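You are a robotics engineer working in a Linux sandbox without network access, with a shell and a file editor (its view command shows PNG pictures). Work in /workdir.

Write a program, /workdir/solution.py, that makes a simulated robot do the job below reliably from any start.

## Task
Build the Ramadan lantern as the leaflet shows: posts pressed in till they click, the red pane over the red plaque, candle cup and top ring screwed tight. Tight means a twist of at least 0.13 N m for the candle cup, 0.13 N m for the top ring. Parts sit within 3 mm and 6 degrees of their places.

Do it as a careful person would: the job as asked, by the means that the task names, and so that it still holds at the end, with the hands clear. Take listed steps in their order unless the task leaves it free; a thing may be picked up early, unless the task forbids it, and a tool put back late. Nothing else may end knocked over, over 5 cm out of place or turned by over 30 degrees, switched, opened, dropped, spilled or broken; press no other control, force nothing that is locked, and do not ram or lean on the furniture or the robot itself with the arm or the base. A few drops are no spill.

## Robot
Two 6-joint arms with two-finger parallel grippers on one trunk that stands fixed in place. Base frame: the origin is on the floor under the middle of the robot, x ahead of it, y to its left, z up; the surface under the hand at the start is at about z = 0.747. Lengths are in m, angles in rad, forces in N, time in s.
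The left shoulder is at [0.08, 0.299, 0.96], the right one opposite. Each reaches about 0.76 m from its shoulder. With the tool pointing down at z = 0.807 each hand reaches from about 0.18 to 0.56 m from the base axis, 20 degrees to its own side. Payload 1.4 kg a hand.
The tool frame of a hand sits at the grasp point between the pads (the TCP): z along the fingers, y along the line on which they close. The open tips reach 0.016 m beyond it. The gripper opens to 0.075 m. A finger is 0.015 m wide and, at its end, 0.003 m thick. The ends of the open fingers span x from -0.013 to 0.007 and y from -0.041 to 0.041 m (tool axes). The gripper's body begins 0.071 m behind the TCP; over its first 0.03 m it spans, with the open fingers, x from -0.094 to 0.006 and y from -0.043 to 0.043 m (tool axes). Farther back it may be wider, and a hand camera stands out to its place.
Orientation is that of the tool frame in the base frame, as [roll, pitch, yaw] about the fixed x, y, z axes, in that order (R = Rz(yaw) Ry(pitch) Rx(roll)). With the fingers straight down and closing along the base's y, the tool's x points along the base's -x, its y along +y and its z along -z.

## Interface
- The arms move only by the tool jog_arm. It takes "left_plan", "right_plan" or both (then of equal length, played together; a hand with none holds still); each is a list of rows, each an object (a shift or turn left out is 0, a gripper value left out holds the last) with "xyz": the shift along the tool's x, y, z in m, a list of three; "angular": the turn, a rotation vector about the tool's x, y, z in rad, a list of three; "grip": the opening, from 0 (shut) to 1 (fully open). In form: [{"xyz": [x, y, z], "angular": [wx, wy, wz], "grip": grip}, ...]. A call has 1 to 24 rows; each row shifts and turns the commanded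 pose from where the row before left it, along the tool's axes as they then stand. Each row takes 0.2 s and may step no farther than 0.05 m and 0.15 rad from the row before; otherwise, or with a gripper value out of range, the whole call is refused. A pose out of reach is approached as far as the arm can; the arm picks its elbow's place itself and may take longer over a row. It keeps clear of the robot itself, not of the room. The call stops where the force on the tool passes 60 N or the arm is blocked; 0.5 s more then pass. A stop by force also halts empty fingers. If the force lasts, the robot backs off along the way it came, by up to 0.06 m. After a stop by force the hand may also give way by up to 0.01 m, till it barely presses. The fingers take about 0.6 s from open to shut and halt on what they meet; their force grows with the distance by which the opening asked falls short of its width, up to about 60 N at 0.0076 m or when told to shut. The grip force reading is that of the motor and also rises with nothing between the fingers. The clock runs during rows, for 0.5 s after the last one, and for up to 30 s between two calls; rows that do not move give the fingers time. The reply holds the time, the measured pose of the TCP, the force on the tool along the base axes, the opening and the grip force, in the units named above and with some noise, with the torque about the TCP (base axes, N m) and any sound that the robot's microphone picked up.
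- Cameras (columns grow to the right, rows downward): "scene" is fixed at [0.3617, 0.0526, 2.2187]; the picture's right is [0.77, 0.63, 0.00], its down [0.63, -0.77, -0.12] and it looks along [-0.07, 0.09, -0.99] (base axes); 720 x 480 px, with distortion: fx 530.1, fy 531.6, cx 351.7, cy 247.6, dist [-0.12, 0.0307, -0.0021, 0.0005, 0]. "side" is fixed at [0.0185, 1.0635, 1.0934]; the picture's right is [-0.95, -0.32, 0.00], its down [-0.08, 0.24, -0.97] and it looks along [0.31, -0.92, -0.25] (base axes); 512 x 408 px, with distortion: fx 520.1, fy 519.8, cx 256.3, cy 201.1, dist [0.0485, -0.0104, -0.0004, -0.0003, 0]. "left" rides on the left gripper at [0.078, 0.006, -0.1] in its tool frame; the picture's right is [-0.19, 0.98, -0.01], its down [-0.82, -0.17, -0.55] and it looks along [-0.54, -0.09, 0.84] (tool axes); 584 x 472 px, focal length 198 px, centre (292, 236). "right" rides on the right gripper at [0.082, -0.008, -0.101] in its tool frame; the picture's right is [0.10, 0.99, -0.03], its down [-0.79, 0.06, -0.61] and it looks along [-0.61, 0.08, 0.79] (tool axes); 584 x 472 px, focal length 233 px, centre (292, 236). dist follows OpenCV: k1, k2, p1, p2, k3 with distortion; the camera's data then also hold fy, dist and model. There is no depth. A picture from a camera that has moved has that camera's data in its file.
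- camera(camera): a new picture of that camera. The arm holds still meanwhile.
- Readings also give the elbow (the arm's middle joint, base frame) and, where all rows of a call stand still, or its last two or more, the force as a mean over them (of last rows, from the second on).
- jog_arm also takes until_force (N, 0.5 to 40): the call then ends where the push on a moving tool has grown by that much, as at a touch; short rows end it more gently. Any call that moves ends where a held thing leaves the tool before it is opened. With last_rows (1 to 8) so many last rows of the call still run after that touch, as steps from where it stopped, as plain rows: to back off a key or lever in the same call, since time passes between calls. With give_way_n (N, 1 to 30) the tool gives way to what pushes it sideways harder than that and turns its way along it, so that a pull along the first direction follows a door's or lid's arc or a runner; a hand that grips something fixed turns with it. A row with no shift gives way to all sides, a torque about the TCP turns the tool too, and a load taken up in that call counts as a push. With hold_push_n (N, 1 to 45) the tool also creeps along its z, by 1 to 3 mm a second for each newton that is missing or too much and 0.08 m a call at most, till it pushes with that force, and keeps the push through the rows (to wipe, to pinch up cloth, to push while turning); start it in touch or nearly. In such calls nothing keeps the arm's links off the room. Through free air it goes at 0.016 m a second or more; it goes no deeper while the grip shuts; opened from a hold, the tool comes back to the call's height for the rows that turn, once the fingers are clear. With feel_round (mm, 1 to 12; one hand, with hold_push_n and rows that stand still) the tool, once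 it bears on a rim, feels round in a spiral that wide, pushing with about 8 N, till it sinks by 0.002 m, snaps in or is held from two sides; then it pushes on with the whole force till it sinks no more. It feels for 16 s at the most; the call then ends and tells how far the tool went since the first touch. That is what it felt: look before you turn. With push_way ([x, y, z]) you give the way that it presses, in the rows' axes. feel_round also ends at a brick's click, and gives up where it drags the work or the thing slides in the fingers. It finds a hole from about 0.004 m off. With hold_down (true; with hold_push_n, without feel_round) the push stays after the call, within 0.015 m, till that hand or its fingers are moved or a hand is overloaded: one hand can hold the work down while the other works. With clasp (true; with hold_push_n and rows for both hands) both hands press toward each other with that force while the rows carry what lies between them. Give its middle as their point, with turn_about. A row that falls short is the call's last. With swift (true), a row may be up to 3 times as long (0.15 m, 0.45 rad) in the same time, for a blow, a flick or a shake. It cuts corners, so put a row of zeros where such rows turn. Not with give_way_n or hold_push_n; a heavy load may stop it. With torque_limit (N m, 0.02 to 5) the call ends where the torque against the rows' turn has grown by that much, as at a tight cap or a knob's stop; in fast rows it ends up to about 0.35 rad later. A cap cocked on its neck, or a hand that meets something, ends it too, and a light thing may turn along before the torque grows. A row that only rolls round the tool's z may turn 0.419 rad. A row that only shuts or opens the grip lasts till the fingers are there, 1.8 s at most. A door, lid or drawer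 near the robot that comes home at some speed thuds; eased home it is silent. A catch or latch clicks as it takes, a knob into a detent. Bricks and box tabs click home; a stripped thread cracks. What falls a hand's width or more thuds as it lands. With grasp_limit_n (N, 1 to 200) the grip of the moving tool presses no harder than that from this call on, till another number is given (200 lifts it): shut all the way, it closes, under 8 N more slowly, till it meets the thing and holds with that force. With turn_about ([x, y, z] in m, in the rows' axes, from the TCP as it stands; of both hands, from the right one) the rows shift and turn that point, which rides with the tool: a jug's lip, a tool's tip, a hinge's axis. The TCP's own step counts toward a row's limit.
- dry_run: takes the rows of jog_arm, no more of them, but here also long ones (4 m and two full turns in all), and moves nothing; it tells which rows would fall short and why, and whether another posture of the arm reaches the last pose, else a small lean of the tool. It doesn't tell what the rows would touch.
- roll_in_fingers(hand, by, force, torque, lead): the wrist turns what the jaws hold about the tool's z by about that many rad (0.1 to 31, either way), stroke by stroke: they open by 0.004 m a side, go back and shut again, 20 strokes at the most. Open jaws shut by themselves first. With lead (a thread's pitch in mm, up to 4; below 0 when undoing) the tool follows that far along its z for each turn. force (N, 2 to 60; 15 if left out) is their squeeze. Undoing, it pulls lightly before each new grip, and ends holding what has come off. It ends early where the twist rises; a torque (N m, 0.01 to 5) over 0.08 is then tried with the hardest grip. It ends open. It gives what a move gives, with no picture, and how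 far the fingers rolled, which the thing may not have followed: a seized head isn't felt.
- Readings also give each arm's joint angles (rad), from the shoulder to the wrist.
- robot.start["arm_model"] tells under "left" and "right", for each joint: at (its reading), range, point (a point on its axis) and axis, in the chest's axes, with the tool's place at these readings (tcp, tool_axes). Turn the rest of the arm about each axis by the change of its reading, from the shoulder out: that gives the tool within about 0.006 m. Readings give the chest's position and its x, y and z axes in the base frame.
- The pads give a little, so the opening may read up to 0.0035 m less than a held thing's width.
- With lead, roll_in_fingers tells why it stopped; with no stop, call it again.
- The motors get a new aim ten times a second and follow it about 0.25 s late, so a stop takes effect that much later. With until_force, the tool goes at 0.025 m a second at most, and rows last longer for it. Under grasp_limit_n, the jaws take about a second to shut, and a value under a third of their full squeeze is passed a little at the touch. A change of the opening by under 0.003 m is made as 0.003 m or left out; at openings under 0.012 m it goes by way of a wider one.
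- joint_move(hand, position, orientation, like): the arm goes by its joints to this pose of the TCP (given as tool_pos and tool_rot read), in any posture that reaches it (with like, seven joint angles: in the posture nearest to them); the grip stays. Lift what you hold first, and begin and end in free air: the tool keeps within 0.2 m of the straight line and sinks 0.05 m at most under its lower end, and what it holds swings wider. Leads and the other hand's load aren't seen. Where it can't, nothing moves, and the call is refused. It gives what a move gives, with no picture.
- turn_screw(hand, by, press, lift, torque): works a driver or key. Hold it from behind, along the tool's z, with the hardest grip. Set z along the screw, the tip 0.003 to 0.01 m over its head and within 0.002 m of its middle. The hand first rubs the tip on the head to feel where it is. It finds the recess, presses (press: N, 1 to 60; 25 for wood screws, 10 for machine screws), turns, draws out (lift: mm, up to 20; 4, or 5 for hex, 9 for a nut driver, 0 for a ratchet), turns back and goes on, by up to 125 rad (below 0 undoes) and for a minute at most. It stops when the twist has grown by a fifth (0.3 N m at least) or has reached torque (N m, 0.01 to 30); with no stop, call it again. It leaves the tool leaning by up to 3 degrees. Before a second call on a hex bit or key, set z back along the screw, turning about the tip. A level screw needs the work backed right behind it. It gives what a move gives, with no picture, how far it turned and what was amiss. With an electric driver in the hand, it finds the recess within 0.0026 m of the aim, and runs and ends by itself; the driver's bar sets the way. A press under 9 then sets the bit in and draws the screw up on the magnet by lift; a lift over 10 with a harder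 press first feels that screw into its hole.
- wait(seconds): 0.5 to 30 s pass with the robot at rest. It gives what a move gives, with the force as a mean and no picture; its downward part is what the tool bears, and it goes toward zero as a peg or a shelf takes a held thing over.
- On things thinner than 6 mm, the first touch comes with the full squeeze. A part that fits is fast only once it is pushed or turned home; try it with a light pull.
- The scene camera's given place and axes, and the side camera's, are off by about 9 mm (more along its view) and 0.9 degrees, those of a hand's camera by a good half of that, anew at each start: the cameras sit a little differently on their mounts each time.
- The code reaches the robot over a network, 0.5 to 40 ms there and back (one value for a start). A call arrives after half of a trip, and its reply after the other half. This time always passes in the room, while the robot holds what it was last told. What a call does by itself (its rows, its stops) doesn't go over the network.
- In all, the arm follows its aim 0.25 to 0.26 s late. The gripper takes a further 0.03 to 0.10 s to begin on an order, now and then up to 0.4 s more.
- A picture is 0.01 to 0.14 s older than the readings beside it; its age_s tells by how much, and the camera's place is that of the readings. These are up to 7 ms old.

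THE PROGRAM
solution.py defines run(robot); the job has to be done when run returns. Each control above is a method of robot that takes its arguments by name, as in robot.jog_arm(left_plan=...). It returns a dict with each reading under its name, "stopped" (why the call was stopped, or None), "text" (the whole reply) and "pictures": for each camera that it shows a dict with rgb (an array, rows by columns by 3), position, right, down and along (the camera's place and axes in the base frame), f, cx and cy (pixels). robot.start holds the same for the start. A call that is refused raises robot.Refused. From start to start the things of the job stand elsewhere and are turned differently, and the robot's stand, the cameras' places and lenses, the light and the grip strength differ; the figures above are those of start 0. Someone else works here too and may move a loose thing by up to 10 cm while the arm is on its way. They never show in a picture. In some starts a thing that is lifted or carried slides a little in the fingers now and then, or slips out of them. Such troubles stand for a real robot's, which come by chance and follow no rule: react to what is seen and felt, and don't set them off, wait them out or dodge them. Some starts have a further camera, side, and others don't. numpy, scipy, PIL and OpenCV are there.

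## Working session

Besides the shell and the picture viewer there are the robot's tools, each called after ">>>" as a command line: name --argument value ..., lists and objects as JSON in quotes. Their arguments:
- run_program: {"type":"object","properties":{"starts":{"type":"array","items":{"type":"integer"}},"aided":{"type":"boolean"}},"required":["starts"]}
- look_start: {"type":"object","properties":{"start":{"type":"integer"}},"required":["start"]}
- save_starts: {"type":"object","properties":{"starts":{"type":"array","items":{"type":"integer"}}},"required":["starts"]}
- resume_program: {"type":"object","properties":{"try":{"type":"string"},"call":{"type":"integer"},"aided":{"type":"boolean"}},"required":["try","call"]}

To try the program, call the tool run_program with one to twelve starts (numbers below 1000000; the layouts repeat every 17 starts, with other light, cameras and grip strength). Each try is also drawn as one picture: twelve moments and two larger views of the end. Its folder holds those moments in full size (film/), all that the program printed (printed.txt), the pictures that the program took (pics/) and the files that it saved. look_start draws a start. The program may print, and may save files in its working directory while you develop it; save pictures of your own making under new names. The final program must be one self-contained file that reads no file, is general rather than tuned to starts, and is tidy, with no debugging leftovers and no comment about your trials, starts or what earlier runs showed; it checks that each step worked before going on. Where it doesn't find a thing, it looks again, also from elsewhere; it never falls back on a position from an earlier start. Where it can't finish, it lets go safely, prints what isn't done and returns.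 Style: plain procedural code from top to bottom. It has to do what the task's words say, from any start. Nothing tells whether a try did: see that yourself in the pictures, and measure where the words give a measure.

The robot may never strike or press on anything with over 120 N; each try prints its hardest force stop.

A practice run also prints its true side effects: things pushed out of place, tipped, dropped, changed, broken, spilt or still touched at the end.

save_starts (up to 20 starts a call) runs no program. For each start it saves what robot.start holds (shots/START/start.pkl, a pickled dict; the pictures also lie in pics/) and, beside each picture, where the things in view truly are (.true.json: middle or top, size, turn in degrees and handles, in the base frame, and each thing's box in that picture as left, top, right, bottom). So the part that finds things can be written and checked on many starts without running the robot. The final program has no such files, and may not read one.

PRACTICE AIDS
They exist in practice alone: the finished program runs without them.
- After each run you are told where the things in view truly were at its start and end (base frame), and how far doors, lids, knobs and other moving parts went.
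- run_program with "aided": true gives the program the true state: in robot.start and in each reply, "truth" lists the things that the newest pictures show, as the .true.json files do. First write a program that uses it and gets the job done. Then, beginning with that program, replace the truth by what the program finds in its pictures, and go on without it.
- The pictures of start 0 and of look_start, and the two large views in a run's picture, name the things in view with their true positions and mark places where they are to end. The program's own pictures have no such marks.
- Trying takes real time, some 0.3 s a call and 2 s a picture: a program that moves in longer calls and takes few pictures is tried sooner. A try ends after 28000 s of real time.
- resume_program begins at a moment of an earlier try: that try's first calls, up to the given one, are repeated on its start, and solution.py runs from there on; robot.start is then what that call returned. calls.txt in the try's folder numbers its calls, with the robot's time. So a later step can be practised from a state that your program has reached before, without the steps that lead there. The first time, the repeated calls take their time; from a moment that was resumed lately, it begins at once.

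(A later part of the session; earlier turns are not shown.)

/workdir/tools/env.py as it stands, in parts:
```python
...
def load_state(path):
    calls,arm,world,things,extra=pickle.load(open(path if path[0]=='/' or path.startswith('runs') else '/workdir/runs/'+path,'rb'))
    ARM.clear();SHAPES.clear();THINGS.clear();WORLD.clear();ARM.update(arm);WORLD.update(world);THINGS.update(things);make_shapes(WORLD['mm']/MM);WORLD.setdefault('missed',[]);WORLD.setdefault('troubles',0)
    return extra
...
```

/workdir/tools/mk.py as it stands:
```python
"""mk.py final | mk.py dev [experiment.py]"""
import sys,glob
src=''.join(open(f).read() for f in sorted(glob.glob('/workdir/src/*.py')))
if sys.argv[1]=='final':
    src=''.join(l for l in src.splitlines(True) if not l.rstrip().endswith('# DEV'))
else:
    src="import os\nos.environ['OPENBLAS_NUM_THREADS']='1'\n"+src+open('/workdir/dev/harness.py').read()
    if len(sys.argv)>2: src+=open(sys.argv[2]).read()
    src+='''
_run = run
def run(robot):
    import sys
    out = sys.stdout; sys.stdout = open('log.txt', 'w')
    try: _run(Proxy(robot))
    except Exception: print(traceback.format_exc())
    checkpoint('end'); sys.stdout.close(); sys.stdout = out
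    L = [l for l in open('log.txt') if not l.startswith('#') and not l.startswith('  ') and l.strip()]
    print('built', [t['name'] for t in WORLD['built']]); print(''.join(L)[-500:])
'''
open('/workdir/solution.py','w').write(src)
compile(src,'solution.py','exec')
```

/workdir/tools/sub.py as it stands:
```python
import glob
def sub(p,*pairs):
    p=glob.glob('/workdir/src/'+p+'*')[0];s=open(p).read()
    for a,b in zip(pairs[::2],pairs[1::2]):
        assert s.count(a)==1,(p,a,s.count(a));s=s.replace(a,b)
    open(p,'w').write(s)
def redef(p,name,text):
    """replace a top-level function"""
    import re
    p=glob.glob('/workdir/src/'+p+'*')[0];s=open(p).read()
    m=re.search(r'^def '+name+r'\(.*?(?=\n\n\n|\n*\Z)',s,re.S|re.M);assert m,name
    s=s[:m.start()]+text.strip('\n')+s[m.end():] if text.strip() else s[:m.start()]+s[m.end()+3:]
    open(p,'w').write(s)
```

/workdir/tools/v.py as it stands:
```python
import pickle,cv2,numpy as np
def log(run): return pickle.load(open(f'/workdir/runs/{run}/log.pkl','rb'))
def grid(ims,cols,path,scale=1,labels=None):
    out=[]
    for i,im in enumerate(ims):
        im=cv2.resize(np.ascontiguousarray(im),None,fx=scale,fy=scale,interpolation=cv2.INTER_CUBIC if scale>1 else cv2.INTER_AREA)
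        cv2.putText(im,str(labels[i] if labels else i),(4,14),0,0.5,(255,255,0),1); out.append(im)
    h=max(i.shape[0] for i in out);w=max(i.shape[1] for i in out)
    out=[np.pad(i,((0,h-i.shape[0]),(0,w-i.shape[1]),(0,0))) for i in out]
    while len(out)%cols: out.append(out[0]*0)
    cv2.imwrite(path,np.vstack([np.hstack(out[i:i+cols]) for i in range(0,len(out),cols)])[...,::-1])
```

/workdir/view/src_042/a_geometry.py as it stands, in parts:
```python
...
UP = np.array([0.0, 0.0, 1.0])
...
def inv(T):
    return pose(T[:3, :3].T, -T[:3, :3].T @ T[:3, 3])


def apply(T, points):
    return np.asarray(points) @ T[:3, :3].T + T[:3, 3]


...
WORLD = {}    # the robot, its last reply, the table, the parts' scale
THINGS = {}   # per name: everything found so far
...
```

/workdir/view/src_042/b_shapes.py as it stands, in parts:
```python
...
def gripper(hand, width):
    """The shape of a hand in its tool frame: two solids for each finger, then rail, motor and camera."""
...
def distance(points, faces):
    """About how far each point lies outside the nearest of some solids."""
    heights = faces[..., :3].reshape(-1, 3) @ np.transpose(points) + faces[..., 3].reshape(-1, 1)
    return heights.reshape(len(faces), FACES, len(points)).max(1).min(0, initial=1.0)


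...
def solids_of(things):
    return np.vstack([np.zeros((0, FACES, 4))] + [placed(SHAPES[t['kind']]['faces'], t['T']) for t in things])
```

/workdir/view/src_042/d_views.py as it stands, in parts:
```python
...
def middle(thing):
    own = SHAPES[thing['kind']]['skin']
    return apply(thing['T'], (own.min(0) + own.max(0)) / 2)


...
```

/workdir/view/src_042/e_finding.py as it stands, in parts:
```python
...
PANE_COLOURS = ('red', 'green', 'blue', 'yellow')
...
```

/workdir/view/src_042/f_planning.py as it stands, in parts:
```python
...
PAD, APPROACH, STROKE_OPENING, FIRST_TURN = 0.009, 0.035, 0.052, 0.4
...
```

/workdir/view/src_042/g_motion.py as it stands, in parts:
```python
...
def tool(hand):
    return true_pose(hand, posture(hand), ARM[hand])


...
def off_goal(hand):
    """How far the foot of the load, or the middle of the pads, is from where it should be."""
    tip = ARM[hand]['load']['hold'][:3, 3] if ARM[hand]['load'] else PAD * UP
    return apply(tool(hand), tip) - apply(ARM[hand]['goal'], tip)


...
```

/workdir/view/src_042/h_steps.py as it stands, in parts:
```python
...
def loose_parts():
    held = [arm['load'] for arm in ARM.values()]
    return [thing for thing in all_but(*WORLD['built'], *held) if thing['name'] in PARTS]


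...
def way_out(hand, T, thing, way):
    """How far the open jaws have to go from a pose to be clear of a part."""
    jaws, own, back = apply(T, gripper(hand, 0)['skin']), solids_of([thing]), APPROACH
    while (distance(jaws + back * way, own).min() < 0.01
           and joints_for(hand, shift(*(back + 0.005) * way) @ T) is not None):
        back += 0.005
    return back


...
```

```bash
cd /workdir && awk '/== blue/{f=1} f' runs/042_start119/log.txt | grep -v "   try\|   lantern" | cut -c1-200 | head -60; grep -n "try red\|gone\|closer" runs/042_start119/log.txt | head -24 | cut -c1-160; ls runs/042_start119 | grep keep_0[789] | tr '\n' ' '
```

```text
#665 == blue: sim 1080s real 2544s cpu 343s pics 176
#673 closer red 1.184 [ 0.68  0.53 -1.02] [ 0.14 -0.28 -0.01]
#673 option 1.028 left 25.0 [ 0.  0. 87.]
#678 pregrasp 1.048 0.242 [-0.78 -2.19  0.33]
#686 gripped 0.003 F [ 2.35 -4.08  0.41] M [0.0, 0.06, 0.0] w 0.0
Trouble: the red isn't in the jaws.
#686 == trouble686: sim 1123s real 2617s cpu 353s pics 180
#696 closer red 0.43 [15.27 13.35 -4.02] [ 0.08 -4.9  -6.96]
Trouble: the red is not to be seen.
#761 == trouble761: sim 1344s real 3235s cpu 449s pics 213
#781 closer red 0.497 [ 9.28 -6.41 -0.06] [ 0.03 -0.34  0.82]
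Trouble: the red is not to be seen.
#822 == trouble822: sim 1514s real 3562s cpu 504s pics 240
Trouble: the red is not to be seen.
#875 == trouble875: sim 1647s real 3788s cpu 544s pics 264
#894 closer red 0.582 [-3.27 -1.87 -1.71] [-0.31  1.73 27.19]
#929 closer red 0.6 [ -5.8  -16.22  11.28] [-2.59  7.18 14.21]
#929 block 1 0.713 [ 3.23  4.28 -0.05]
#951 closer red 0.592 [ -2.73 -37.66  60.93] [52.29 15.48  9.86]
#951 block 2 0.715 [ 2.68 -6.72 -1.86]
Trouble: the red is not to be seen.
#951 == trouble951: sim 1863s real 4150s cpu 617s pics 297
#957 closer red 0.738 [-33.13  19.39 -14.63] [ -6.14  -5.49 -11.07]
#987 closer red 0.558 [ 4.02 14.52 -7.6 ] [-0.22 -1.48  0.47]
#1033 closer red 1.11 [ 86.37 -50.1  -18.1 ] [ -55.61   34.44 -166.91]
#1033 block 1 0.776 [ 3.23  4.29 -0.22]
Trouble: no hand can take the red.
#1033 == trouble1033: sim 2095s real 4545s cpu 708s pics 336
#1039 closer red 1.033 [-72.3   42.14  61.28] [ -91.65   54.39 -144.79]
#1039 block 1 0.725 [ 2.24 -0.11 -0.86]
Trouble: no hand can take the red.
#1039 == trouble1039: sim 2120s real 4589s cpu 721s pics 339
#1045 closer red 1.1 [ 72.26 -43.12 -61.22] [ 90.96 -53.75 145.16]
#1045 block 1 0.708 [ 1.75  4.04 -0.48]
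Trouble: no hand can take the red.
#1045 == trouble1045: sim 2145s real 4635s cpu 735s pics 342
#1051 closer red 0.997 [-70.44  42.1   59.47] [ 89.69 -53.35 146.23]
#1051 block 1 0.643 [3.54 4.23 0.14]
Trouble: no hand can take the red.
#1051 == trouble1051: sim 2167s real 4676s cpu 748s pics 345
#1057 closer red 0.996 [ 69.8  -41.32 -59.38] [ -90.14   53.44 -146.32]
#1057 block 1 0.718 [ 3.04  4.36 -0.74]
Trouble: no hand can take the red.
#1057 == trouble1057: sim 2189s real 4716s cpu 761s pics 348
#1063 closer red 1.111 [-0.11 -0.08 -0.54] [ 0.57 -0.25 -0.41]
#1063 block 1 0.686 [ 2.78 -4.34 -0.27]
Trouble: no hand can take the red.
#1063 == trouble1063: sim 2213s real 4761s cpu 776s pics 351
#1070 closer red 1.072 [-70.34  42.45  59.98] [ -89.65   54.36 -146.23]
#1070 block 1 0.75 [ 2.   -4.25 -0.95]
Trouble: no hand can take the red.
#1070 == trouble1070: sim 2240s real 4806s cpu 789s pics 354
#1076 closer red 1.059 [ 0.38  0.09 -0.85] [-0.39  0.13 -0.17]
#1076 block 1 0.746 [ 3.26  4.39 -0.91]
Trouble: no hand can take the red.
#1076 == trouble1076: sim 2265s real 4849s cpu 802s pics 357
#1082 closer red 1.042 [ 71.1  -43.41 -59.29] [ 89.31 -53.18 146.77]
#1082 block 1 0.738 [ 3.6   0.16 -0.73]
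Trouble: no hand can take the red.
#1082 == trouble1082: sim 2289s real 4889s cpu 815s pics 360
21:#88    try red [ 234.18 -187.14  804.01] 0.99 0.128
29:#94 closer cup 1.142 [-1.03  0.23  1.41] [-0.22  0.17 12.26]
100:#292 closer candle 0.975 [ 0.41  0.51 -0.76] [0.08 0.42 7.53]
124:#337 closer post 2 1.148 [ 1.29 -1.48  0.6 ] [-0.1  -0.23 -1.05]
149:#381 closer post 4 1.14 [-0.42  1.25  2.95] [-0.29  0.1  59.67]
175:#430 closer post 1 1.15 [ 0.36 -0.58 -0.1 ] [-0.15 -0.27 -0.1 ]
201:#482 closer post 3 1.147 [ 1.09 -0.48 -0.66] [-0.09 -0.    3.34]
237:#541 closer yellow 1.1 [ 1.13  0.98 -0.63] [ 0.49 -0.14 -0.13]
264:#584 closer green 1.099 [-0.4  -0.54 -0.87] [-0.09  0.12  0.1 ]
292:#632 closer blue 1.068 [-0.25 -0.21 -1.28] [ 0.2  -0.4   0.19]
320:#673 closer red 1.184 [ 0.68  0.53 -1.02] [ 0.14 -0.28 -0.01]
326:#696 closer red 0.43 [15.27 13.35 -4.02] [ 0.08 -4.9  -6.96]
327:#709    try red [ 179.12 -131.34  789.72] 0.58 0.3
328:#709    try red [ 387.88 -209.93  760.6 ] 0.289 0.0
329:#709    try red [ 180.25 -131.94  792.07] 0.576 0.3
330:#709    try red [ 177.71 -145.75  808.96] 0.496 0.3
331:#709    try red [ 431.49 -234.8   758.95] 0.416 0.0
332:#709    try red [ 190.39 -112.53  792.96] 0.501 0.3
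333:#709    try red [ 196.42 -129.46  809.29] 0.501 0.23
334:#709    try red [ 376.27 -201.08  751.46] 0.256 0.0
335:#709    try red [ 224.95 -139.68  792.68] 0.376 0.086
336:#709    try red [ 186.65 -110.61  790.31] 0.474 0.3
337:#709    try red [ 378.84 -241.03  765.75] 0.187 0.0
338:#709    try red [ 208.89 -151.37  794.74] 0.335 0.042
keep_0709_searchred.pkl keep_0722_searchred.pkl keep_0736_searchred.pkl keep_0749_searchred.pkl keep_0761_searchred.pkl keep_0773_searchred.pkl keep_0781_closerred.pkl keep_0795_searchred.pkl keep_0809_searchred.pkl keep_0822_searchred.pkl keep_0835_searchred.pkl keep_0848_searchred.pkl keep_0862_searchred.pkl keep_0875_searchred.pkl keep_0887_searchred.pkl keep_0894_closerred.pkl keep_0909_searchred.pkl keep_0922_searchred.pkl keep_0929_closerred.pkl keep_0945_searchred.pkl keep_0951_closerred.pkl keep_0957_closerred.pkl keep_0969_searchred.pkl keep_0981_searchred.pkl keep_0987_closerred.pkl 
```

```bash
cd /workdir && cat tools/show.py; sed -n 678,692p runs/042_start119/calls.txt | cut -c1-220; T=red S=400 C=4 P=60 python3 tools/show.py 042_start119 0673_closerred 0678_pregrasp 0696_closerred 1033_closerred
```

```text
exec(open('/workdir/tools/env.py').read())
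ims=[]
for pat in sys.argv[2:]:
  for f in sorted(glob.glob(f'runs/{sys.argv[1]}*/keep_*{pat}*.pkl')):
    views=load_keep(f);L=[a['load'] for a in ARM.values() if a['load']]
    if os.environ.get('T'): L=[THINGS[n] for n in os.environ['T'].split(',')]
    if os.environ.get('B') or not L: L=L+WORLD['built']
    ims+=[draw(v,L,size=int(os.environ.get('S',380)),pad=int(os.environ.get('P',14))) for v in views]
grid(ims,int(os.environ.get('C',4)),'view/a.png')
678 1116.1 s camera
679 1117.0 s jog_arm
680 1118.0 s jog_arm
681 1118.8 s jog_arm
682 1119.5 s jog_arm
683 1120.9 s jog_arm
684 1121.6 s jog_arm
685 1122.5 s jog_arm
686 1123.4 s jog_arm
687 1124.4 s jog_arm
688 1125.7 s jog_arm
689 1131.2 s jog_arm
690 1132.5 s jog_arm
691 1137.3 s jog_arm
692 1137.3 s camera
```

View /workdir/view/a.png

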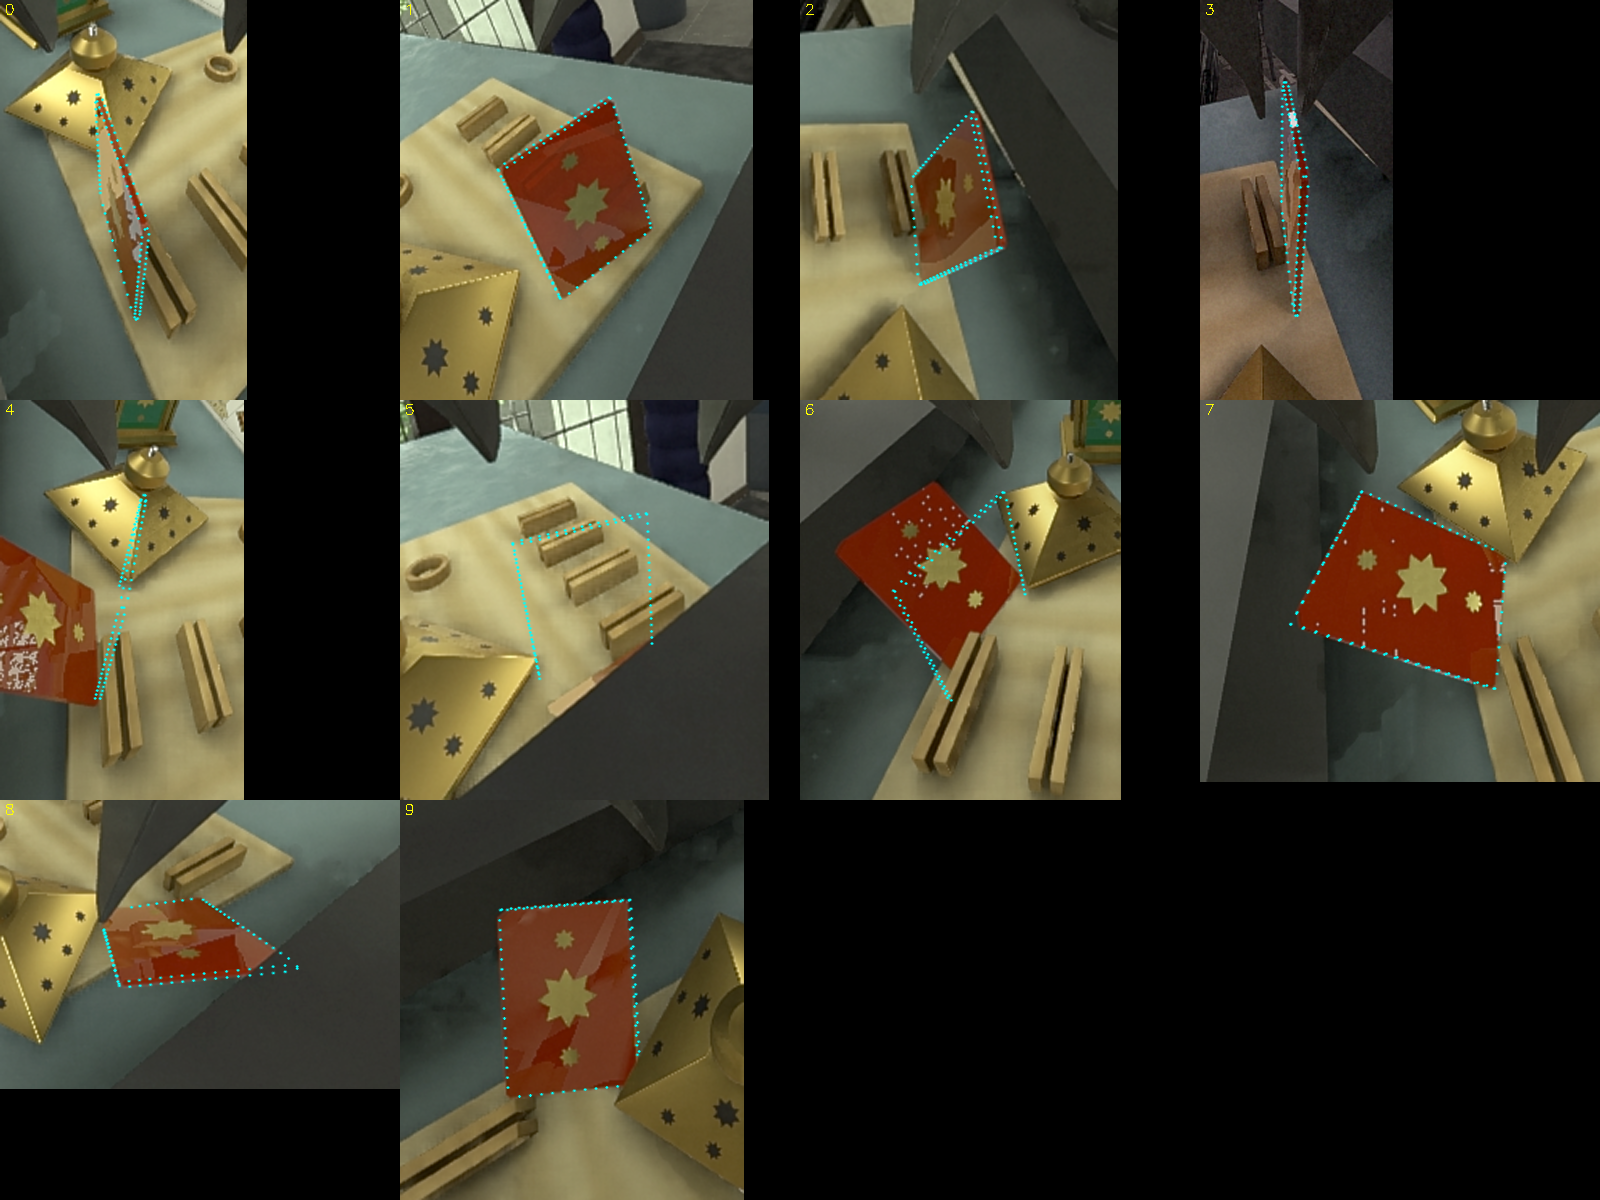

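```bash
cd /workdir && for d in runs/04[02]_start* runs/03[67]_start*; do echo -n "$(basename $d | sed 's/.*start//'): "; grep "gripped 0.003" $d/log.txt | sed 's/.* w //' | tr '\n' ' '; echo -n "| "; done; echo; awk '/== post 3/{f=1} f' runs/042_start119/log.txt | grep -E "gripped|tap|down" | cut -c1-150 | head -12; python3 - <<'EOF'
exec(open('/workdir/tools/env.py').read())
load_state('runs/042_start119/state_trouble686.pkl')
r=WORLD['reply']; print({k:v for k,v in r.items() if 'width' in k or 'grasp' in k}); print(r['text'][:600])
t=THINGS['red']; print(inv(tool('left'))@t['T']*1000); print([(n,THINGS[n].get('width')) for n in PANE_COLOURS])
EOF
```

```text
100: 0.002 0.002 0.002 0.002 | 101: 0.002 0.002 0.002 0.002 | 102: | 103: 0.002 0.002 0.002 0.002 | 104: 0.003 0.002 0.003 0.003 | 105: 0.002 0.002 0.002 0.002 | 106: | 107: 0.002 0.002 0.002 0.002 | 108: 0.003 0.002 0.003 0.003 | 109: | 110: 0.002 0.003 0.003 0.003 0.003 0.003 | 111: 0.002 0.002 0.002 0.002 0.002 0.002 0.002 0.002 | 112: 0.002 0.002 0.002 0.002 | 113: 0.002 0.002 0.002 0.002 | 114: 0.002 0.002 0.002 0.002 | 115: 0.003 0.002 0.002 0.003 | 116: 0.002 0.002 0.002 0.002 | 117: 0.002 0.002 0.002 0.002 | 118: 0.002 0.002 0.002 0.002 | 119: 0.002 0.002 0.002 0.0 | 120: 0.002 0.002 0.002 0.002 | 121: 0.002 0.002 0.002 0.002 | 122: 0.002 0.002 0.002 0.002 | 123: 0.002 0.002 0.002 0.002 0.002 0.002 0.002 0.002 | 51: 0.002 0.002 0.002 0.002 | 52: 0.002 0.002 0.002 0.002 | 53: 0.003 0.003 0.003 0.003 | 55: 0.002 0.002 0.002 0.002 0.002 0.002 0.002 0.002 | 56: 0.002 0.002 0.002 0.002 | 57: 0.002 0.002 0.002 0.002 | 58: 0.002 0.002 0.002 0.002 | 59: 0.002 0.002 0.002 0.002 | 60: 0.003 0.003 | 61: 0.002 0.002 0.003 0.002 | 62: 0.003 0.003 0.002 0.003 0.003 | 71: 0.002 0.002 0.002 0.002 0.002 0.002 | 63: 0.002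 0.002 0.002 0.002 | 64: 0.002 0.002 0.002 0.002 | 65: 0.002 0.002 0.002 0.002 | 66: 0.002 0.002 0.002 0.002 | 67: 0.003 0.003 0.003 0.003 | 68: 0.002 0.002 0.002 0.002 | 69: 0.003 0.002 0.002 0.002 | 70: 0.002 0.002 0.002 0.002 | 72: 0.002 0.002 0.002 0.002 0.002 0.002 0.002 0.002 0.002 0.002 | 77: 0.002 0.002 0.002 0.002 0.002 0.002 0.002 0.002 | 79: | 88: 0.002 0.002 0.002 0.002 | 
#548 gripped 0.003 F [1.47 0.19 0.13] M [0.04, 0.0, -0.01] w 0.002
#565    tap [-0.87  0.09 -5.7 ] F [1.5 2.2 0.1] M [-0.02, 0.05, -0.03] w 0.002
#568    down [-0.59  0.01 87.12] F [ 2.7  2.7 -0.2] M [-0.02, -0.01, -0.01] w 0.002
#569    down [-1.13 -0.59 77.25] F [-0.6  0.1  0.1] M [-0.04, -0.01, -0.03] w 0.002
#570    down [-0.57  0.22 53.98] F [-0.1  0.8  0.7] M [-0.05, 0.0, -0.02] w 0.002
#571    down [-0.59 -0.36 25.98] F [-0.9 -0.6  1.6] M [-0.02, 0.0, -0.02] w 0.002
#572    down [-0.21 -0.24  1.24] F [ 0.6 -0.9  1.4] M [-0.08, 0.01, -0.03] w 0.002
#592 gripped 0.003 F [0.41 0.33 1.39] M [-0.12, 0.04, 0.0] w 0.002
#611    tap [-0.01 -0.39 -5.47] F [2.1 4.9 1.1] M [0.0, -0.01, -0.01] w 0.002
#614    down [ 0.26 -0.07 90.9 ] F [ 0.4  1.8 -0.1] M [-0.01, 0.02, -0.08] w 0.002
#615    down [ 0.04 -0.08 79.46] F [1.4 1.  0.1] M [-0.02, 0.01, 0.0] w 0.002
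#616    down [-0.31  0.48 56.08] F [-0.8 -0.7  1.3] M [-0.01, 0.04, -0.01] w 0.002
{'left_width': 0.0, 'left_grasp_force': 45.6, 'right_width': 0.075, 'right_grasp_force': 0.1}
time: 1123.4
left_tool_pos: [0.2258, -0.2027, 0.8527]
left_tool_rot: [3.129, 0.496, 1.266]
left_force: [1.3, -3.4, -0.7]
left_mean force: [2.35, -4.08, 0.41]
left_wrist_torque: [0.0, 0.06, 0.0]
left_width: 0.0
left_grasp_force: 45.6
left_joint angles: [1.208, 0.85, 0.0, 1.145, 0.737, 1.281, -0.606]
left_elbow: [0.1382, 0.096, 1.1339]
right_tool_pos: [0.2858, -0.4861, 1.1016]
right_tool_rot: [-3.138, 0.485, 2.436]
right_force: [0.4, 0.4, -1.6]
right_mean force: [0.05, -0.12, -1.56]
right_wrist_torque: [0.04, 0.01, -0.01]
right_width: 0.075
right_grasp_force: 0.1
right_joint angles: [-0.686, -0.
[[ 909.73    5.77 -415.17   31.64]
 [   4.23 -999.98   -4.62    1.07]
 [-415.19    2.45 -909.73   81.91]
 [   0.      0.      0.   1000.  ]]
[('red', None), ('green', 0.0018), ('blue', 0.0018), ('yellow', 0.0018)]
```

```bash
cd /workdir && cat > tools/w14.py <<'EOF'
exec(open('/workdir/tools/env.py').read())
rows=[]
for f in sorted(glob.glob('runs/04[02]_*/keep_*pregrasp.pkl')+glob.glob('runs/037_*/keep_*pregrasp.pkl')):
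    views=load_state(f); h=views[0]['hand']; T=tool(h)
    t=min((t for t in loose_parts()),key=lambda t:distance(apply(T,[PAD*UP]),solids_of([t]))[0])
    off=off_goal(h); gap=distance(apply(T,gripper(h,0)['skin']),solids_of([t])).min()
    rows.append((t['kind'],f[5:-13],off@T[:3,1]*1000,off[2]*1000,gap*1000,apply(inv(T),middle(t))[1]*1000))
for k in ('pane','post','candle'):
    A=np.array([r[2:] for r in rows if r[0]==k]); print(k,len(A),'y,z,gap,ypart'); print(np.percentile(A,[0,5,25,50,75,95,100],axis=0).T)
for r in rows:
    if '119' in r[1] and r[0]=='pane': print(r[1],np.array(r[2:]))
EOF
python3 tools/w14.py; python3 - <<'EOF'
import sys; sys.path.insert(0,'/workdir/tools')
import glob,os,cv2
from v import grid
F=sorted((f for f in glob.glob('/workdir/runs/042_start119/pics/*.png') if '/000_' not in f),key=lambda f:int(os.path.basename(f).split('_')[0]))
print(F[179]); print(sorted(os.listdir('/workdir/runs/042_start119/film')))
im=cv2.imread(F[179])[...,::-1]; grid([cv2.resize((255*(im/255.)**0.6).astype('uint8'),None,fx=2,fy=2)[::-1,::-1]],1,'/workdir/view/a.png')
EOF
```

```text
pane 131 y,z,gap,ypart
[[ -6.76  -4.14  -1.58  -0.06   1.37   3.13   5.25]
 [ -4.93  -2.84  -0.35   0.57   2.48   6.66   8.42]
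 [  7.48   9.58  12.23  14.98  18.59  23.38  25.79]
 [-28.63  -4.06  -1.81  -0.14   2.19   5.37  24.54]]
post 148 y,z,gap,ypart
[[-4.75 -2.9  -0.7   0.44  1.85  3.99  6.81]
 [-5.12 -3.02 -1.06  0.22  1.49  3.99  5.81]
 [ 4.03  8.41 10.28 12.   13.72 18.87 24.88]
 [-7.06 -3.84 -1.57 -0.25  1.18  3.71  6.29]]
candle 35 y,z,gap,ypart
[[-2.61 -2.18 -0.32  0.13  0.69  3.    4.08]
 [-1.7  -1.01 -0.37  0.46  1.84  3.97  5.32]
 [ 8.9  10.42 12.31 13.85 15.58 16.74 17.93]
 [-4.   -2.64 -0.83  0.19  1.33  4.48  8.61]]
042_start119/keep_0544 [ 0.97 -1.59 21.12 22.  ]
042_start119/keep_0587 [-1.05  2.39 14.24  0.34]
042_start119/keep_0635 [-0.06  1.65 20.97 -1.22]
042_start119/keep_0678 [ 4.89 -3.77  7.48 -3.78]
/workdir/runs/042_start119/pics/731_left.png
['00_0s.png', '01_51s.png', '02_100s.png', '03_206s.png', '04_327s.png', '05_535s.png', '06_750s.png', '07_990s.png', '08_1236s.png', '09_1531s.png', '10_1887s.png', '11_2304s.png']
```

View /workdir/view/a.png

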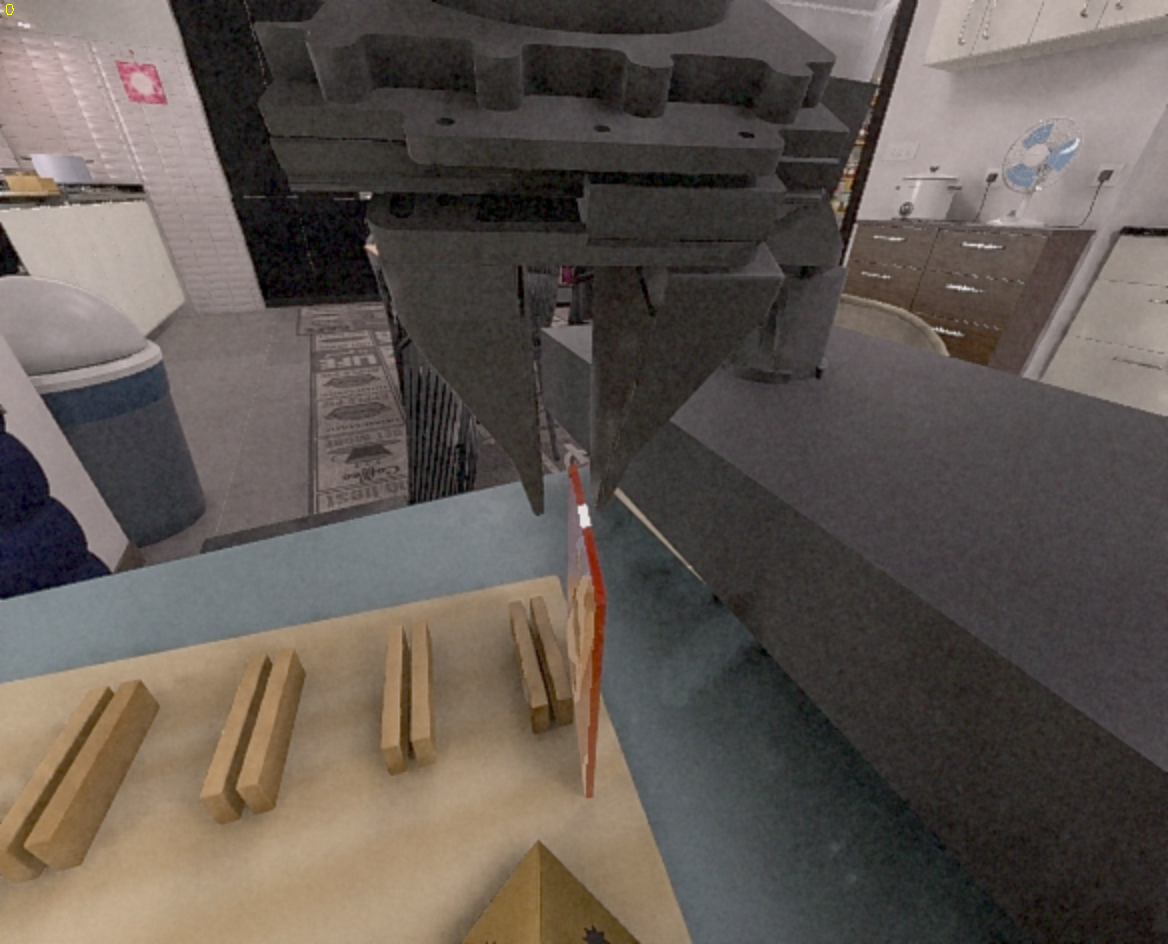

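```bash
cd /workdir && python3 - <<'EOF'
import sys; sys.path.insert(0,'/workdir/tools')
from sub import *
sub('h_',"own).min() < 0.01\n","own).min() < 0.017\n")
EOF
for s in 112 120; do echo == $s; grep -B7 -A7 "ring isn't" runs/042_start$s/log.txt | grep -v lantern| cut -c1-170; done; echo; grep -B12 -A12 "sticks" runs/042_start120/log.txt | grep -v lantern| cut -c1-150; echo; grep -B40 -A12 "t go in" runs/042_start117/log.txt | grep -v lantern| cut -c1-150
```

```text
== 112
#807 seated roof 0.976 [-0.37 -0.29  1.04] [ 0.73  0.16 -0.17]
#807    TRUE []
#807 == roof: sim 1387s real 3140s cpu 479s pics 209
#816 closer ring 1.017 [-0.23 -1.    0.57] [ 1.06 -1.09 -1.83]
#816 option 1.801 left 75.0 [0.02 1.87 6.5 ]
#819 pregrasp 0.912 0.3 [-0.4  -0.05 -0.05]
#827 gripped 0.023 F [-0.72 -0.54  0.75] M [-0.07, 0.01, 0.02] w 0.028
Trouble: the ring isn't in the jaws.
#827 == trouble827: sim 1430s real 3215s cpu 490s pics 213
#836 closer ring 1.033 [-0.41 -0.7  -0.61] [ 2.1  -6.14  0.36]
#836 option 2.953 left 60.0 [-0.18  1.67  6.97]
#839 pregrasp 0.891 0.3 [-0.53 -2.92 -0.44]
#844 gripped 0.023 F [-0.34  0.07  1.44] M [0.08, 0.05, 0.01] w 0.022
#851 == overring: sim 1485s real 3309s cpu 508s pics 218
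== 120
#863 pregrasp 1.12 0.3 [-0.84  0.25  0.43]
#868 gripped 0.023 F [1.27 0.58 0.71] M [0.0, 0.01, 0.04] w 0.022
#870 putdown [0.51 0.23 0.77] [-0.  0. -1.]
#884 closer ring 1.035 [ 0.46  2.1  -1.31] [-0.39  0.08 -0.9 ]
#884 option 2.08 left 82.0 [0.02 1.92 6.27]
#888 pregrasp 1.035 0.3 [-0.77  1.49 -0.62]
#893 gripped 0.023 F [2.97 0.6  0.74] M [0.14, -0.04, -0.02] w 0.026
Trouble: the ring isn't in the jaws.
#893 == trouble893: sim 1612s real 3493s cpu 523s pics 235
#904 closer ring 1.033 [ 0.54 -1.4   1.02] [-0.13  0.29 -0.69]
#904 option 2.711 left 60.0 [0.03 1.68 6.97]
#907 pregrasp 0.956 0.3 [-0.62 -2.34 -0.77]
#912 gripped 0.023 F [0.07 0.04 1.11] M [0.01, 0.02, 0.02] w 0.022
#919 == overring: sim 1690s real 3613s cpu 554s pics 240

#468    held 1 0.977 [ 0.06  0.97 -3.32] [ 0.68  0.02 -0.06]
#472    held 0 0.969 [-0.05 -0.52  1.59] [-0.28 -0.01  0.17]
#472    at [ 1.12 -1.11  8.2 ]
#476    tap [-0.33 -1.53 -1.19] F [ 2.6 -1.8 10.3] M [0.1, 0.03, -0.01] w 0.016
#478    held 0 0.864 [-0.1   2.41 -4.37] [-0.25  0.04 -0.06]
#478    seen [ 1.94 -0.23 -5.22]
#479    down [1.11 0.39 6.23] F [ 0.4 -1.4 16.8] M [0.21, 0.12, -0.05] w 0.016
Trouble: the post 4 sticks.
#479 == trouble479: sim 836s real 1882s cpu 264s pics 119
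#484 == overpost 4: sim 851s real 1910s cpu 266s pics 120
#486    held 1 0.863 [ 0.24 -2.39  4.29] [ 0.08 -0.15 -0.05]
#490    held 0 0.903 [-0.07 -0.29  1.82] [-0.55  0.05  0.05]
#490    at [ 0.78 -1.7   5.95]
#494    tap [-0.36 -0.13 -0.98] F [ 1.2 -1.2 11. ] M [0.08, 0.07, 0.01] w 0.016

#420    held 0 0.918 [ 0.32  0.84 -0.08] [ 0.61 -0.09  0.08]
#420    seen [ 0.45  0.41 -2.55]
#423    held 1 0.93 [0.12 0.66 0.08] [ 0.3  -0.08 -0.01]
#423    at [0.35 0.99 3.65]
#427    tap [ 1.22 -3.96 -0.25] F [ 1.  -0.2  1.1] M [-0.09, 0.1, 0.01] w 0.015
#429    held 0 0.872 [-0.04  0.11 -0.28] [-0.31  0.   -0.04]
#429    seen [ 1.2  -4.   -0.36]
#432    held 0 0.885 [-0.14  0.39  0.46] [0.19 0.06 0.06]
#432    at [-1.14 -0.43  3.27]
#438      home [-0.76  0.88 -0.02] [-1.7, 1.6, 0.8]
#440    tap [ 2.33 -3.02 -0.55] F [-0.7  1.5  3.8] M [0.06, 0.11, -0.01] w 0.015
#442    held 0 0.918 [ 0.13 -0.74 -0.74] [ 0.04 -0.07 -0.04]
#442    seen [ 2.56 -4.02 -0.42]
#445    held 0 0.927 [0.27 0.07 0.5 ] [-0.14 -0.02  0.1 ]
#445    at [-2.44 -2.    3.72]
#451      home [-0.39  1.56 -0.57] [0.1, -1.3, -1.3]
#453    tap [-0.05 -0.38 -3.03] F [-0.8  0.3  3.9] M [0.07, 0.04, 0.04] w 0.015
#455    held 0 0.923 [-0.63  0.39 -0.06] [ 0.4   0.14 -0.12]
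#455    seen [ 0.52  0.73 -2.76]
#458    held 0 0.966 [ 0.02 -0.16  0.06] [0.02 0.01 0.01]
#458    at [ 0.2  -0.83  4.36]
#461    tap [-0.12 -1.76 -2.75] F [-0.7  1.7  2.2] M [0.07, -0.01, -0.01] w 0.015
#463    held 0 0.975 [ 0.32  2.3  -0.35] [ 1.44 -0.11 -0.01]
#463    seen [ 0.55  0.59 -2.48]
Trouble: the post 2 doesn't go in.
#464 == trouble464: sim 757s real 1860s cpu 252s pics 127
#469 == overpost 2: sim 770s real 1887s cpu 254s pics 128
#471    held 1 0.938 [0.01 0.65 0.22] [ 0.49 -0.11 -0.2 ]
#474    held 0 0.891 [-0.33 -1.01 -0.26] [-0.58  0.17 -0.06]
#474    at [0.29 0.44 5.34]
#480      home [-0.5  -0.14 -0.72] [0.5, 0.0, -4.1]
#482    tap [-1.01 -0.41 -4.68] F [0.  0.7 0.3] M [-0.03, 0.04, -0.02] w 0.015
```

```bash
cd /workdir && cat src/a_geometry.py src/c_calibration.py
```

```text
"""Builds the Ramadan lantern with two arms.

The arms first calibrate themselves from their own pictures. Every part is then found by its colour and shape,
looked at again just before it is taken, and measured in the hand by both cameras before it is put in.

Poses are 4 x 4 matrices, mostly called T; postures are six joint angles, mostly called q. The records are dicts:
  a thing   has a name, a kind and a pose; 'gone' if it isn't surely there. Once taken, it has its pose in the tool
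            ('hold'), the jaws' width on it, and 'fast' if it has clicked home or is on its thread.
  a view    is a hand camera's picture with the camera's pose, and the other arm's solids ('hands').
  an option is a grasp: the tool's pose in the thing's frame ('at'), the hold it leads to, the jaws' opening
            and width, and its cost.
  a room    is what to keep clear of: convex solids, given by their faces, and points on the things' skins.
"""
from functools import cache
from itertools import islice, permutations, product, zip_longest

import cv2
import numpy as np
from scipy.ndimage import maximum_filter1d
from scipy.spatial import ConvexHull
from scipy.spatial.transform import Rotation

# ---------------------------------------------------------------- geometry

MM = 0.001
UP = np.array([0.0, 0.0, 1.0])
QUARTER = np.pi / 2


def rx(a):
    c, s = np.cos(a), np.sin(a)
    return np.array([[1, 0, 0], [0, c, -s], [0, s, c]])


def ry(a):
    c, s = np.cos(a), np.sin(a)
    return np.array([[c, 0, s], [0, 1, 0], [-s, 0, c]])


def rz(a):
    c, s = np.cos(a), np.sin(a)
    return np.array([[c, -s, 0], [s, c, 0], [0, 0, 1]])


def pose(R=np.eye(3), p=(0, 0, 0)):
    T = np.eye(4)
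    T[:3, :3], T[:3, 3] = R, p
    return T


def shift(x, y, z):
    return pose(p=(x, y, z))


def raised(T, height):
    return shift(0, 0, height) @ T


def inv(T):
    return pose(T[:3, :3].T, -T[:3, :3].T @ T[:3, 3])


def apply(T, points):
    return np.asarray(points) @ T[:3, :3].T + T[:3, 3]


def rotvec(R):
    return Rotation.from_matrix(R).as_rotvec()


def rotmat(v):
    return cv2.Rodrigues(np.asarray(v, float))[0]


def nudge(x):
    """The pose given by a shift and a rotation vector."""
    return pose(rotmat(x[3:6]), x[:3])


def about(point, R):
    """The motion that turns everything by R about a point."""
    return pose(R, point - R @ point)


def norm(v):
    return np.linalg.norm(v, axis=-1)


def unit(v):
    return v / (norm(v)[..., None] + 1e-12)


def wrap(angle, period=2 * np.pi):
    return (angle + period / 2) % period - period / 2


def bearing(v):
    return np.arctan2(v[1], v[0])


def line(A, B, step=0.02, turn=0.1):
    """Poses on the straight way from A to B, without A."""
    v, d = rotvec(A[:3, :3].T @ B[:3, :3]), B[:3, 3] - A[:3, 3]
    n = int(max(1, np.ceil(norm(d) / step), np.ceil(norm(v) / turn)))
    return [pose(A[:3, :3] @ rotmat(v * k / n), A[:3, 3] + d * k / n) for k in range(1, n + 1)]


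# ---------------------------------------------------------------- the arms' kinematics

HANDS = ('left', 'right')
OTHER = {'left': 'right', 'right': 'left'}
FOOT = {'left': np.array([0.06, 0.3, 0.96]), 'right': np.array([0.06, -0.3, 0.96])}
WRIST = np.array([-0.044, 0.0, -0.1663])
TOOL_AXES = ry(QUARTER).round()
UPPER_ARM, FOREARM, FOREARM_BEND = 0.264, np.hypot(0.245, 0.06), np.arctan2(0.06, 0.245)
Q_LOW = np.array([-2.58, -1.536, 0.035, -1.536, -1.536, -2.059])
Q_HIGH = np.array([2.58, 2.059, 3.054, 1.536, 1.536, 2.059])
LINK_MASS = np.array([0, 1.2, 0.9, 0.45, 0.35, 0.65])

ARM = {}      # per hand: calibration, commanded pose, what it holds
WORLD = {}    # the robot, its last reply, the table, the parts' scale
THINGS = {}   # per name: everything found so far


def skeleton(q):
    """Places and axes of the six joints, seen from the arm's foot, and the tool's axes."""
    R = rz(q[0])
    shoulder, hinge = R[:, 0] * 0.02, R[:, 1]
    R = R @ ry(q[1])
    elbow = shoulder + R[:, 2] * UPPER_ARM
    R = R @ ry(q[2] - QUARTER)
    knuckle = elbow + R @ [0.245, 0, 0.06]
    R = R @ ry(q[3])
    wrist = knuckle + R[:, 0] * 0.074
    tool = R @ rz(q[4]) @ rx(q[5]) @ TOOL_AXES
    places = np.array([shoulder, shoulder, elbow, knuckle, wrist, wrist])
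    return places, np.array([UP, hinge, hinge, hinge, R[:, 2], tool[:, 2]]), tool


def forward(hand, q):
    places, _, R = skeleton(q)
    return pose(R, FOOT[hand] + places[5] - R @ WRIST)


def inverse(hand, T):
    """Joint angles for a tool pose, whatever their limits; None beyond the arm's length."""
    w = apply(T, WRIST) - FOOT[hand]
    M = rz(-bearing(w)) @ T[:3, :3] @ TOOL_AXES.T
    pitch = np.arctan2(-M[2, 0], M[0, 0])
    out, up = np.hypot(w[0], w[1]) - 0.02 - 0.074 * np.cos(pitch), w[2] + 0.074 * np.sin(pitch)
    c = (out ** 2 + up ** 2 - UPPER_ARM ** 2 - FOREARM ** 2) / (2 * UPPER_ARM * FOREARM)
    if abs(c) > 1:
        return None
    lean = np.arctan2(out, up) - np.arctan2(FOREARM * np.sqrt(1 - c * c), UPPER_ARM + FOREARM * c)
    elbow = np.arccos(c) + FOREARM_BEND
    return np.array([bearing(w), lean, elbow, pitch - lean - elbow + QUARTER,
                     np.arcsin(np.clip(M[1, 0], -1, 1)), np.arctan2(-M[1, 2], M[1, 1])])


def own_weight(q):
    """The torque that the arm's weight puts on each joint."""
    places, axes, _ = skeleton(q)
    middles = np.vstack([(places[:4] + places[1:5]) / 2, places[5] + 0.02 * axes[5], places[5] + 0.08 * axes[5]])
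    beyond = np.triu(np.ones((6, 6))) * LINK_MASS
    levers = beyond @ middles - beyond.sum(1)[:, None] * places
    return 9.81 * (levers[:, 0] * axes[:, 1] - levers[:, 1] * axes[:, 0])


def true_pose(hand, q, arm):
    """Where the tool really is when the motors read q."""
    return arm['base'] @ forward(hand, q + arm['offset'] + arm['flex'] * own_weight(q))


def joints_for(hand, T, margin=0.03):
    """The motor angles that really bring the tool to T; None where it is out of reach."""
    arm = ARM[hand]
    q = inverse(hand, inv(arm['base']) @ T)
    if q is None:
        return None
    q = q - arm['offset']
    q = q - arm['flex'] * own_weight(q - arm['flex'] * own_weight(q))
    within = np.all(q > Q_LOW + margin) and np.all(q < Q_HIGH - margin) and q[2] > FOREARM_BEND + 0.2 + margin
    return q if within else None


def pointing(heading, tilt=0.0, roll=0.0):
    """Tool axes: fingers down, leaning by tilt toward the heading, then rolled."""
    return rz(heading) @ ry(QUARTER - tilt) @ rx(roll) @ TOOL_AXES


# ---------------------------------------------------------------- calibration of both arms from their pictures

CENTRE = np.array([291.5, 235.5])
SIZE = np.array([584, 472])
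USUAL_FLEX = np.array([0, 0.0008, 0.0015, 0.006, 0.02, 0])
# How far each may be off: joint offsets, joint flex, camera mount (shift, turn), foot of the arm (shift, turn).
ARM_SPREAD = np.r_[[0.04] * 6, 1e-8, 0.0005, 0.001, 0.004, 0.012, 1e-8, np.repeat([0.006, 0.008, 0.015, 0.01], 3)]


def arm_from(x, hand):
    return {'offset': x[:6], 'flex': USUAL_FLEX + x[6:12], 'mount': ARM[hand]['bracket'] @ nudge(x[12:18]),
            'base': shift(*FOOT[hand]) @ nudge(x[18:24]) @ shift(*-FOOT[hand])}


def lens_poses(views, x):
    arms = {hand: arm_from(part, hand) for hand, part in zip(HANDS, x.reshape(2, -1))}
    return np.array([true_pose(v['hand'], v['q'], arms[v['hand']]) @ arms[v['hand']]['mount'] for v in views])


def features(view):
    sift = cv2.SIFT_create(nfeatures=900, contrastThreshold=0.015, enable_precise_upscale=True)
    keys, looks = sift.detectAndCompute(cv2.cvtColor(view['rgb'], cv2.COLOR_RGB2GRAY), beside_gripper(view, 25))
    if len(keys) < 2:
        return np.zeros((2, 2)), np.zeros((2, 128), np.float32)
    return (np.array([k.pt for k in keys]) - CENTRE) / view['f'], np.sqrt(looks / looks.sum(1, keepdims=True))


def matches(one, other, found, found_other):
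    """Pairs of features in two views that look alike and agree with one motion of the camera."""
    likeness = found[1] @ found_other[1].T
    rows, best = np.arange(len(likeness)), likeness.argmax(1)
    first = likeness[rows, best]
    likeness[rows, best] = 0
    pairs = np.c_[rows, best][1 - first < 0.6 * (1 - likeness.max(1))]
    a, b = found[0][pairs[:, 0]], found_other[0][pairs[:, 1]]
    plane = unit(np.cross(rays(one, a * one['f'] + CENTRE), one['T'][:3, 3] - other['T'][:3, 3]))
    likely = (np.abs((plane * rays(other, b * other['f'] + CENTRE)).sum(1)) < 0.25) & (norm(a - b) > 0.02)
    if likely.sum() < 14:
        return []
    _, agree = cv2.findEssentialMat(a[likely], b[likely], np.eye(3), cv2.RANSAC, 0.99, 0.9 / one['f'], 100)
    return [] if agree is None or agree.sum() < 12 else pairs[likely][agree.ravel() > 0]


def sightings(views):
    """For the features seen in three views or more: the view, the feature's number and its place in the view."""
    found, parent, tracks = [features(view) for view in views], {}, {}

    def root(key):
        while parent.setdefault(key, key) != key:
            key = parent[key]
        return key

    for i, one in enumerate(views):
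        for j, other in enumerate(views[:i]):
            if norm(apply(one['T'], 0.3 * UP) - apply(other['T'], 0.3 * UP)) < 0.55:
                for a, b in matches(one, other, found[i], found[j]):
                    parent[root((i, a))] = root((j, b))
    for key in list(parent):
        tracks.setdefault(root(key), []).append(key)
    tracks = [t for t in tracks.values() if 3 <= len(t) == len({i for i, _ in t})]
    table = np.array([(i, n, *found[i][0][a]) for n, track in enumerate(tracks) for i, a in track])
    return table[:, 0].astype(int), table[:, 1].astype(int), table[:, 2:]


def bundle_adjust(views, x):
    """Fits both arms' errors, a little slack for each view, and the features' places to the sightings."""
    seen_in, point, seen_at = sightings(views)
    spread = np.r_[ARM_SPREAD[:18], [1e-8] * 6, ARM_SPREAD]
    prior = (0.3 / np.r_[spread, np.tile(np.repeat([0.0003, 0.001], 3), len(views))]) ** 2
    f = np.array([view['f'] for view in views])[seen_in, None]
    count, size, slack = point.max() + 1, 6 * len(views), np.zeros((len(views), 6))
    first = np.unique(point, return_index=True)[1]
    C = lens_poses(views, x)[seen_in[first]]
    middle = C[:, :3, 3].mean(0)
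    way = unit(np.einsum('nij,nj->ni', C[:, :3, :3], np.c_[seen_at[first], np.ones(count)]))
    X = np.c_[C[:, :3, 3] - middle + way * 0.3 / np.maximum(-way[:, 2:], 0.3), np.ones(count)]
    for turn in range(24):
        X, C = unit(X), lens_poses(views, x)
        if turn % 8 == 0:
            moved = [np.linalg.inv(C) @ lens_poses(views, x + 1e-5 * e) for e in np.eye(len(x))]
            chain = np.column_stack([np.c_[D[:, :3, 3], rotvec(D[:, :3, :3])].ravel() / 1e-5 for D in moved])
            chain = np.c_[chain, np.eye(size)]
        P = np.array([inv(c @ nudge(s)) @ shift(*middle) for c, s in zip(C, slack)])[seen_in, :3]
        Y = np.einsum('nij,nj->ni', P, X[point])
        depth = np.maximum(Y[:, 2:], 0.02)
        miss = (Y[:, :2] / depth - seen_at) * f
        weight = (Y[:, 2:] > 0.02) / np.hypot(1, norm(miss)[:, None] / max(0.4, 60 * 0.7 ** turn))
        by_ray = np.concatenate([np.tile(np.eye(2), (len(Y), 1, 1)), -(Y[:, :2] / depth)[..., None]], 2)
        by_ray *= (f * weight / depth)[..., None]
        by_point = by_ray @ P
        by_view = np.concatenate([-by_ray * X[point, 3, None, None], np.cross(by_ray, Y[:, None])], 2)
        stiff, pull = X[:, :, None] * X[:, None] * 1e6 + np.eye(4) * 30, np.zeros((count, 4))
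        np.add.at(stiff, point, by_point.transpose(0, 2, 1) @ by_point)
        np.add.at(pull, point, np.einsum('nij,ni->nj', by_point, miss * weight))
        soft = np.linalg.cholesky(np.linalg.inv(stiff))
        coupling = np.zeros((len(views), 6, count, 4))
        coupling[seen_in, :, point] = by_view.transpose(0, 2, 1) @ by_point @ soft[point]
        coupling, pull = coupling.reshape(size, -1), np.einsum('pij,pi->pj', soft, pull).ravel()
        if turn >= 3:
            H, g = np.zeros((len(views), 6, len(views), 6)), np.zeros((len(views), 6))
            np.add.at(H, (seen_in, slice(None), seen_in), by_view.transpose(0, 2, 1) @ by_view)
            np.add.at(g, seen_in, np.einsum('nij,ni->nj', by_view, miss * weight))
            H = chain.T @ (H.reshape(size, size) - coupling @ coupling.T) @ chain + np.diag(prior)
            step = -np.linalg.solve(H, chain.T @ (g.ravel() - coupling @ pull) + prior * np.r_[x, slack.ravel()])
            x, slack = x + step[:len(x)], slack + step[len(x):].reshape(-1, 6)
            pull = pull + (chain @ step) @ coupling
        X = X - np.einsum('pij,pj->pi', soft, pull.reshape(-1, 4))
    sure = (np.bincount(point[norm(miss) < 0.8], minlength=count) >= 3) & (X[:, 3] > 0.3)
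    note('bundle', len(views), 'points', count, 'median', np.median(norm(miss)), 'slack', slack.std(0) * 1000)  # DEV
    return x, X[sure, :3] / X[sure, 3:] + middle


def calibrate(views):
    """Calibrates both arms, places the views anew and returns the features' places."""
    WORLD['errors'], points = bundle_adjust(views, WORLD['errors'])
    for hand, x in zip(HANDS, WORLD['errors'].reshape(2, -1)):
        ARM[hand].update(arm_from(x, hand))
    place_views(views)
    return points
```

```bash
cd /workdir && python3 tools/mk.py dev; cp -r src view/src_043
```

```text
(no output)
```

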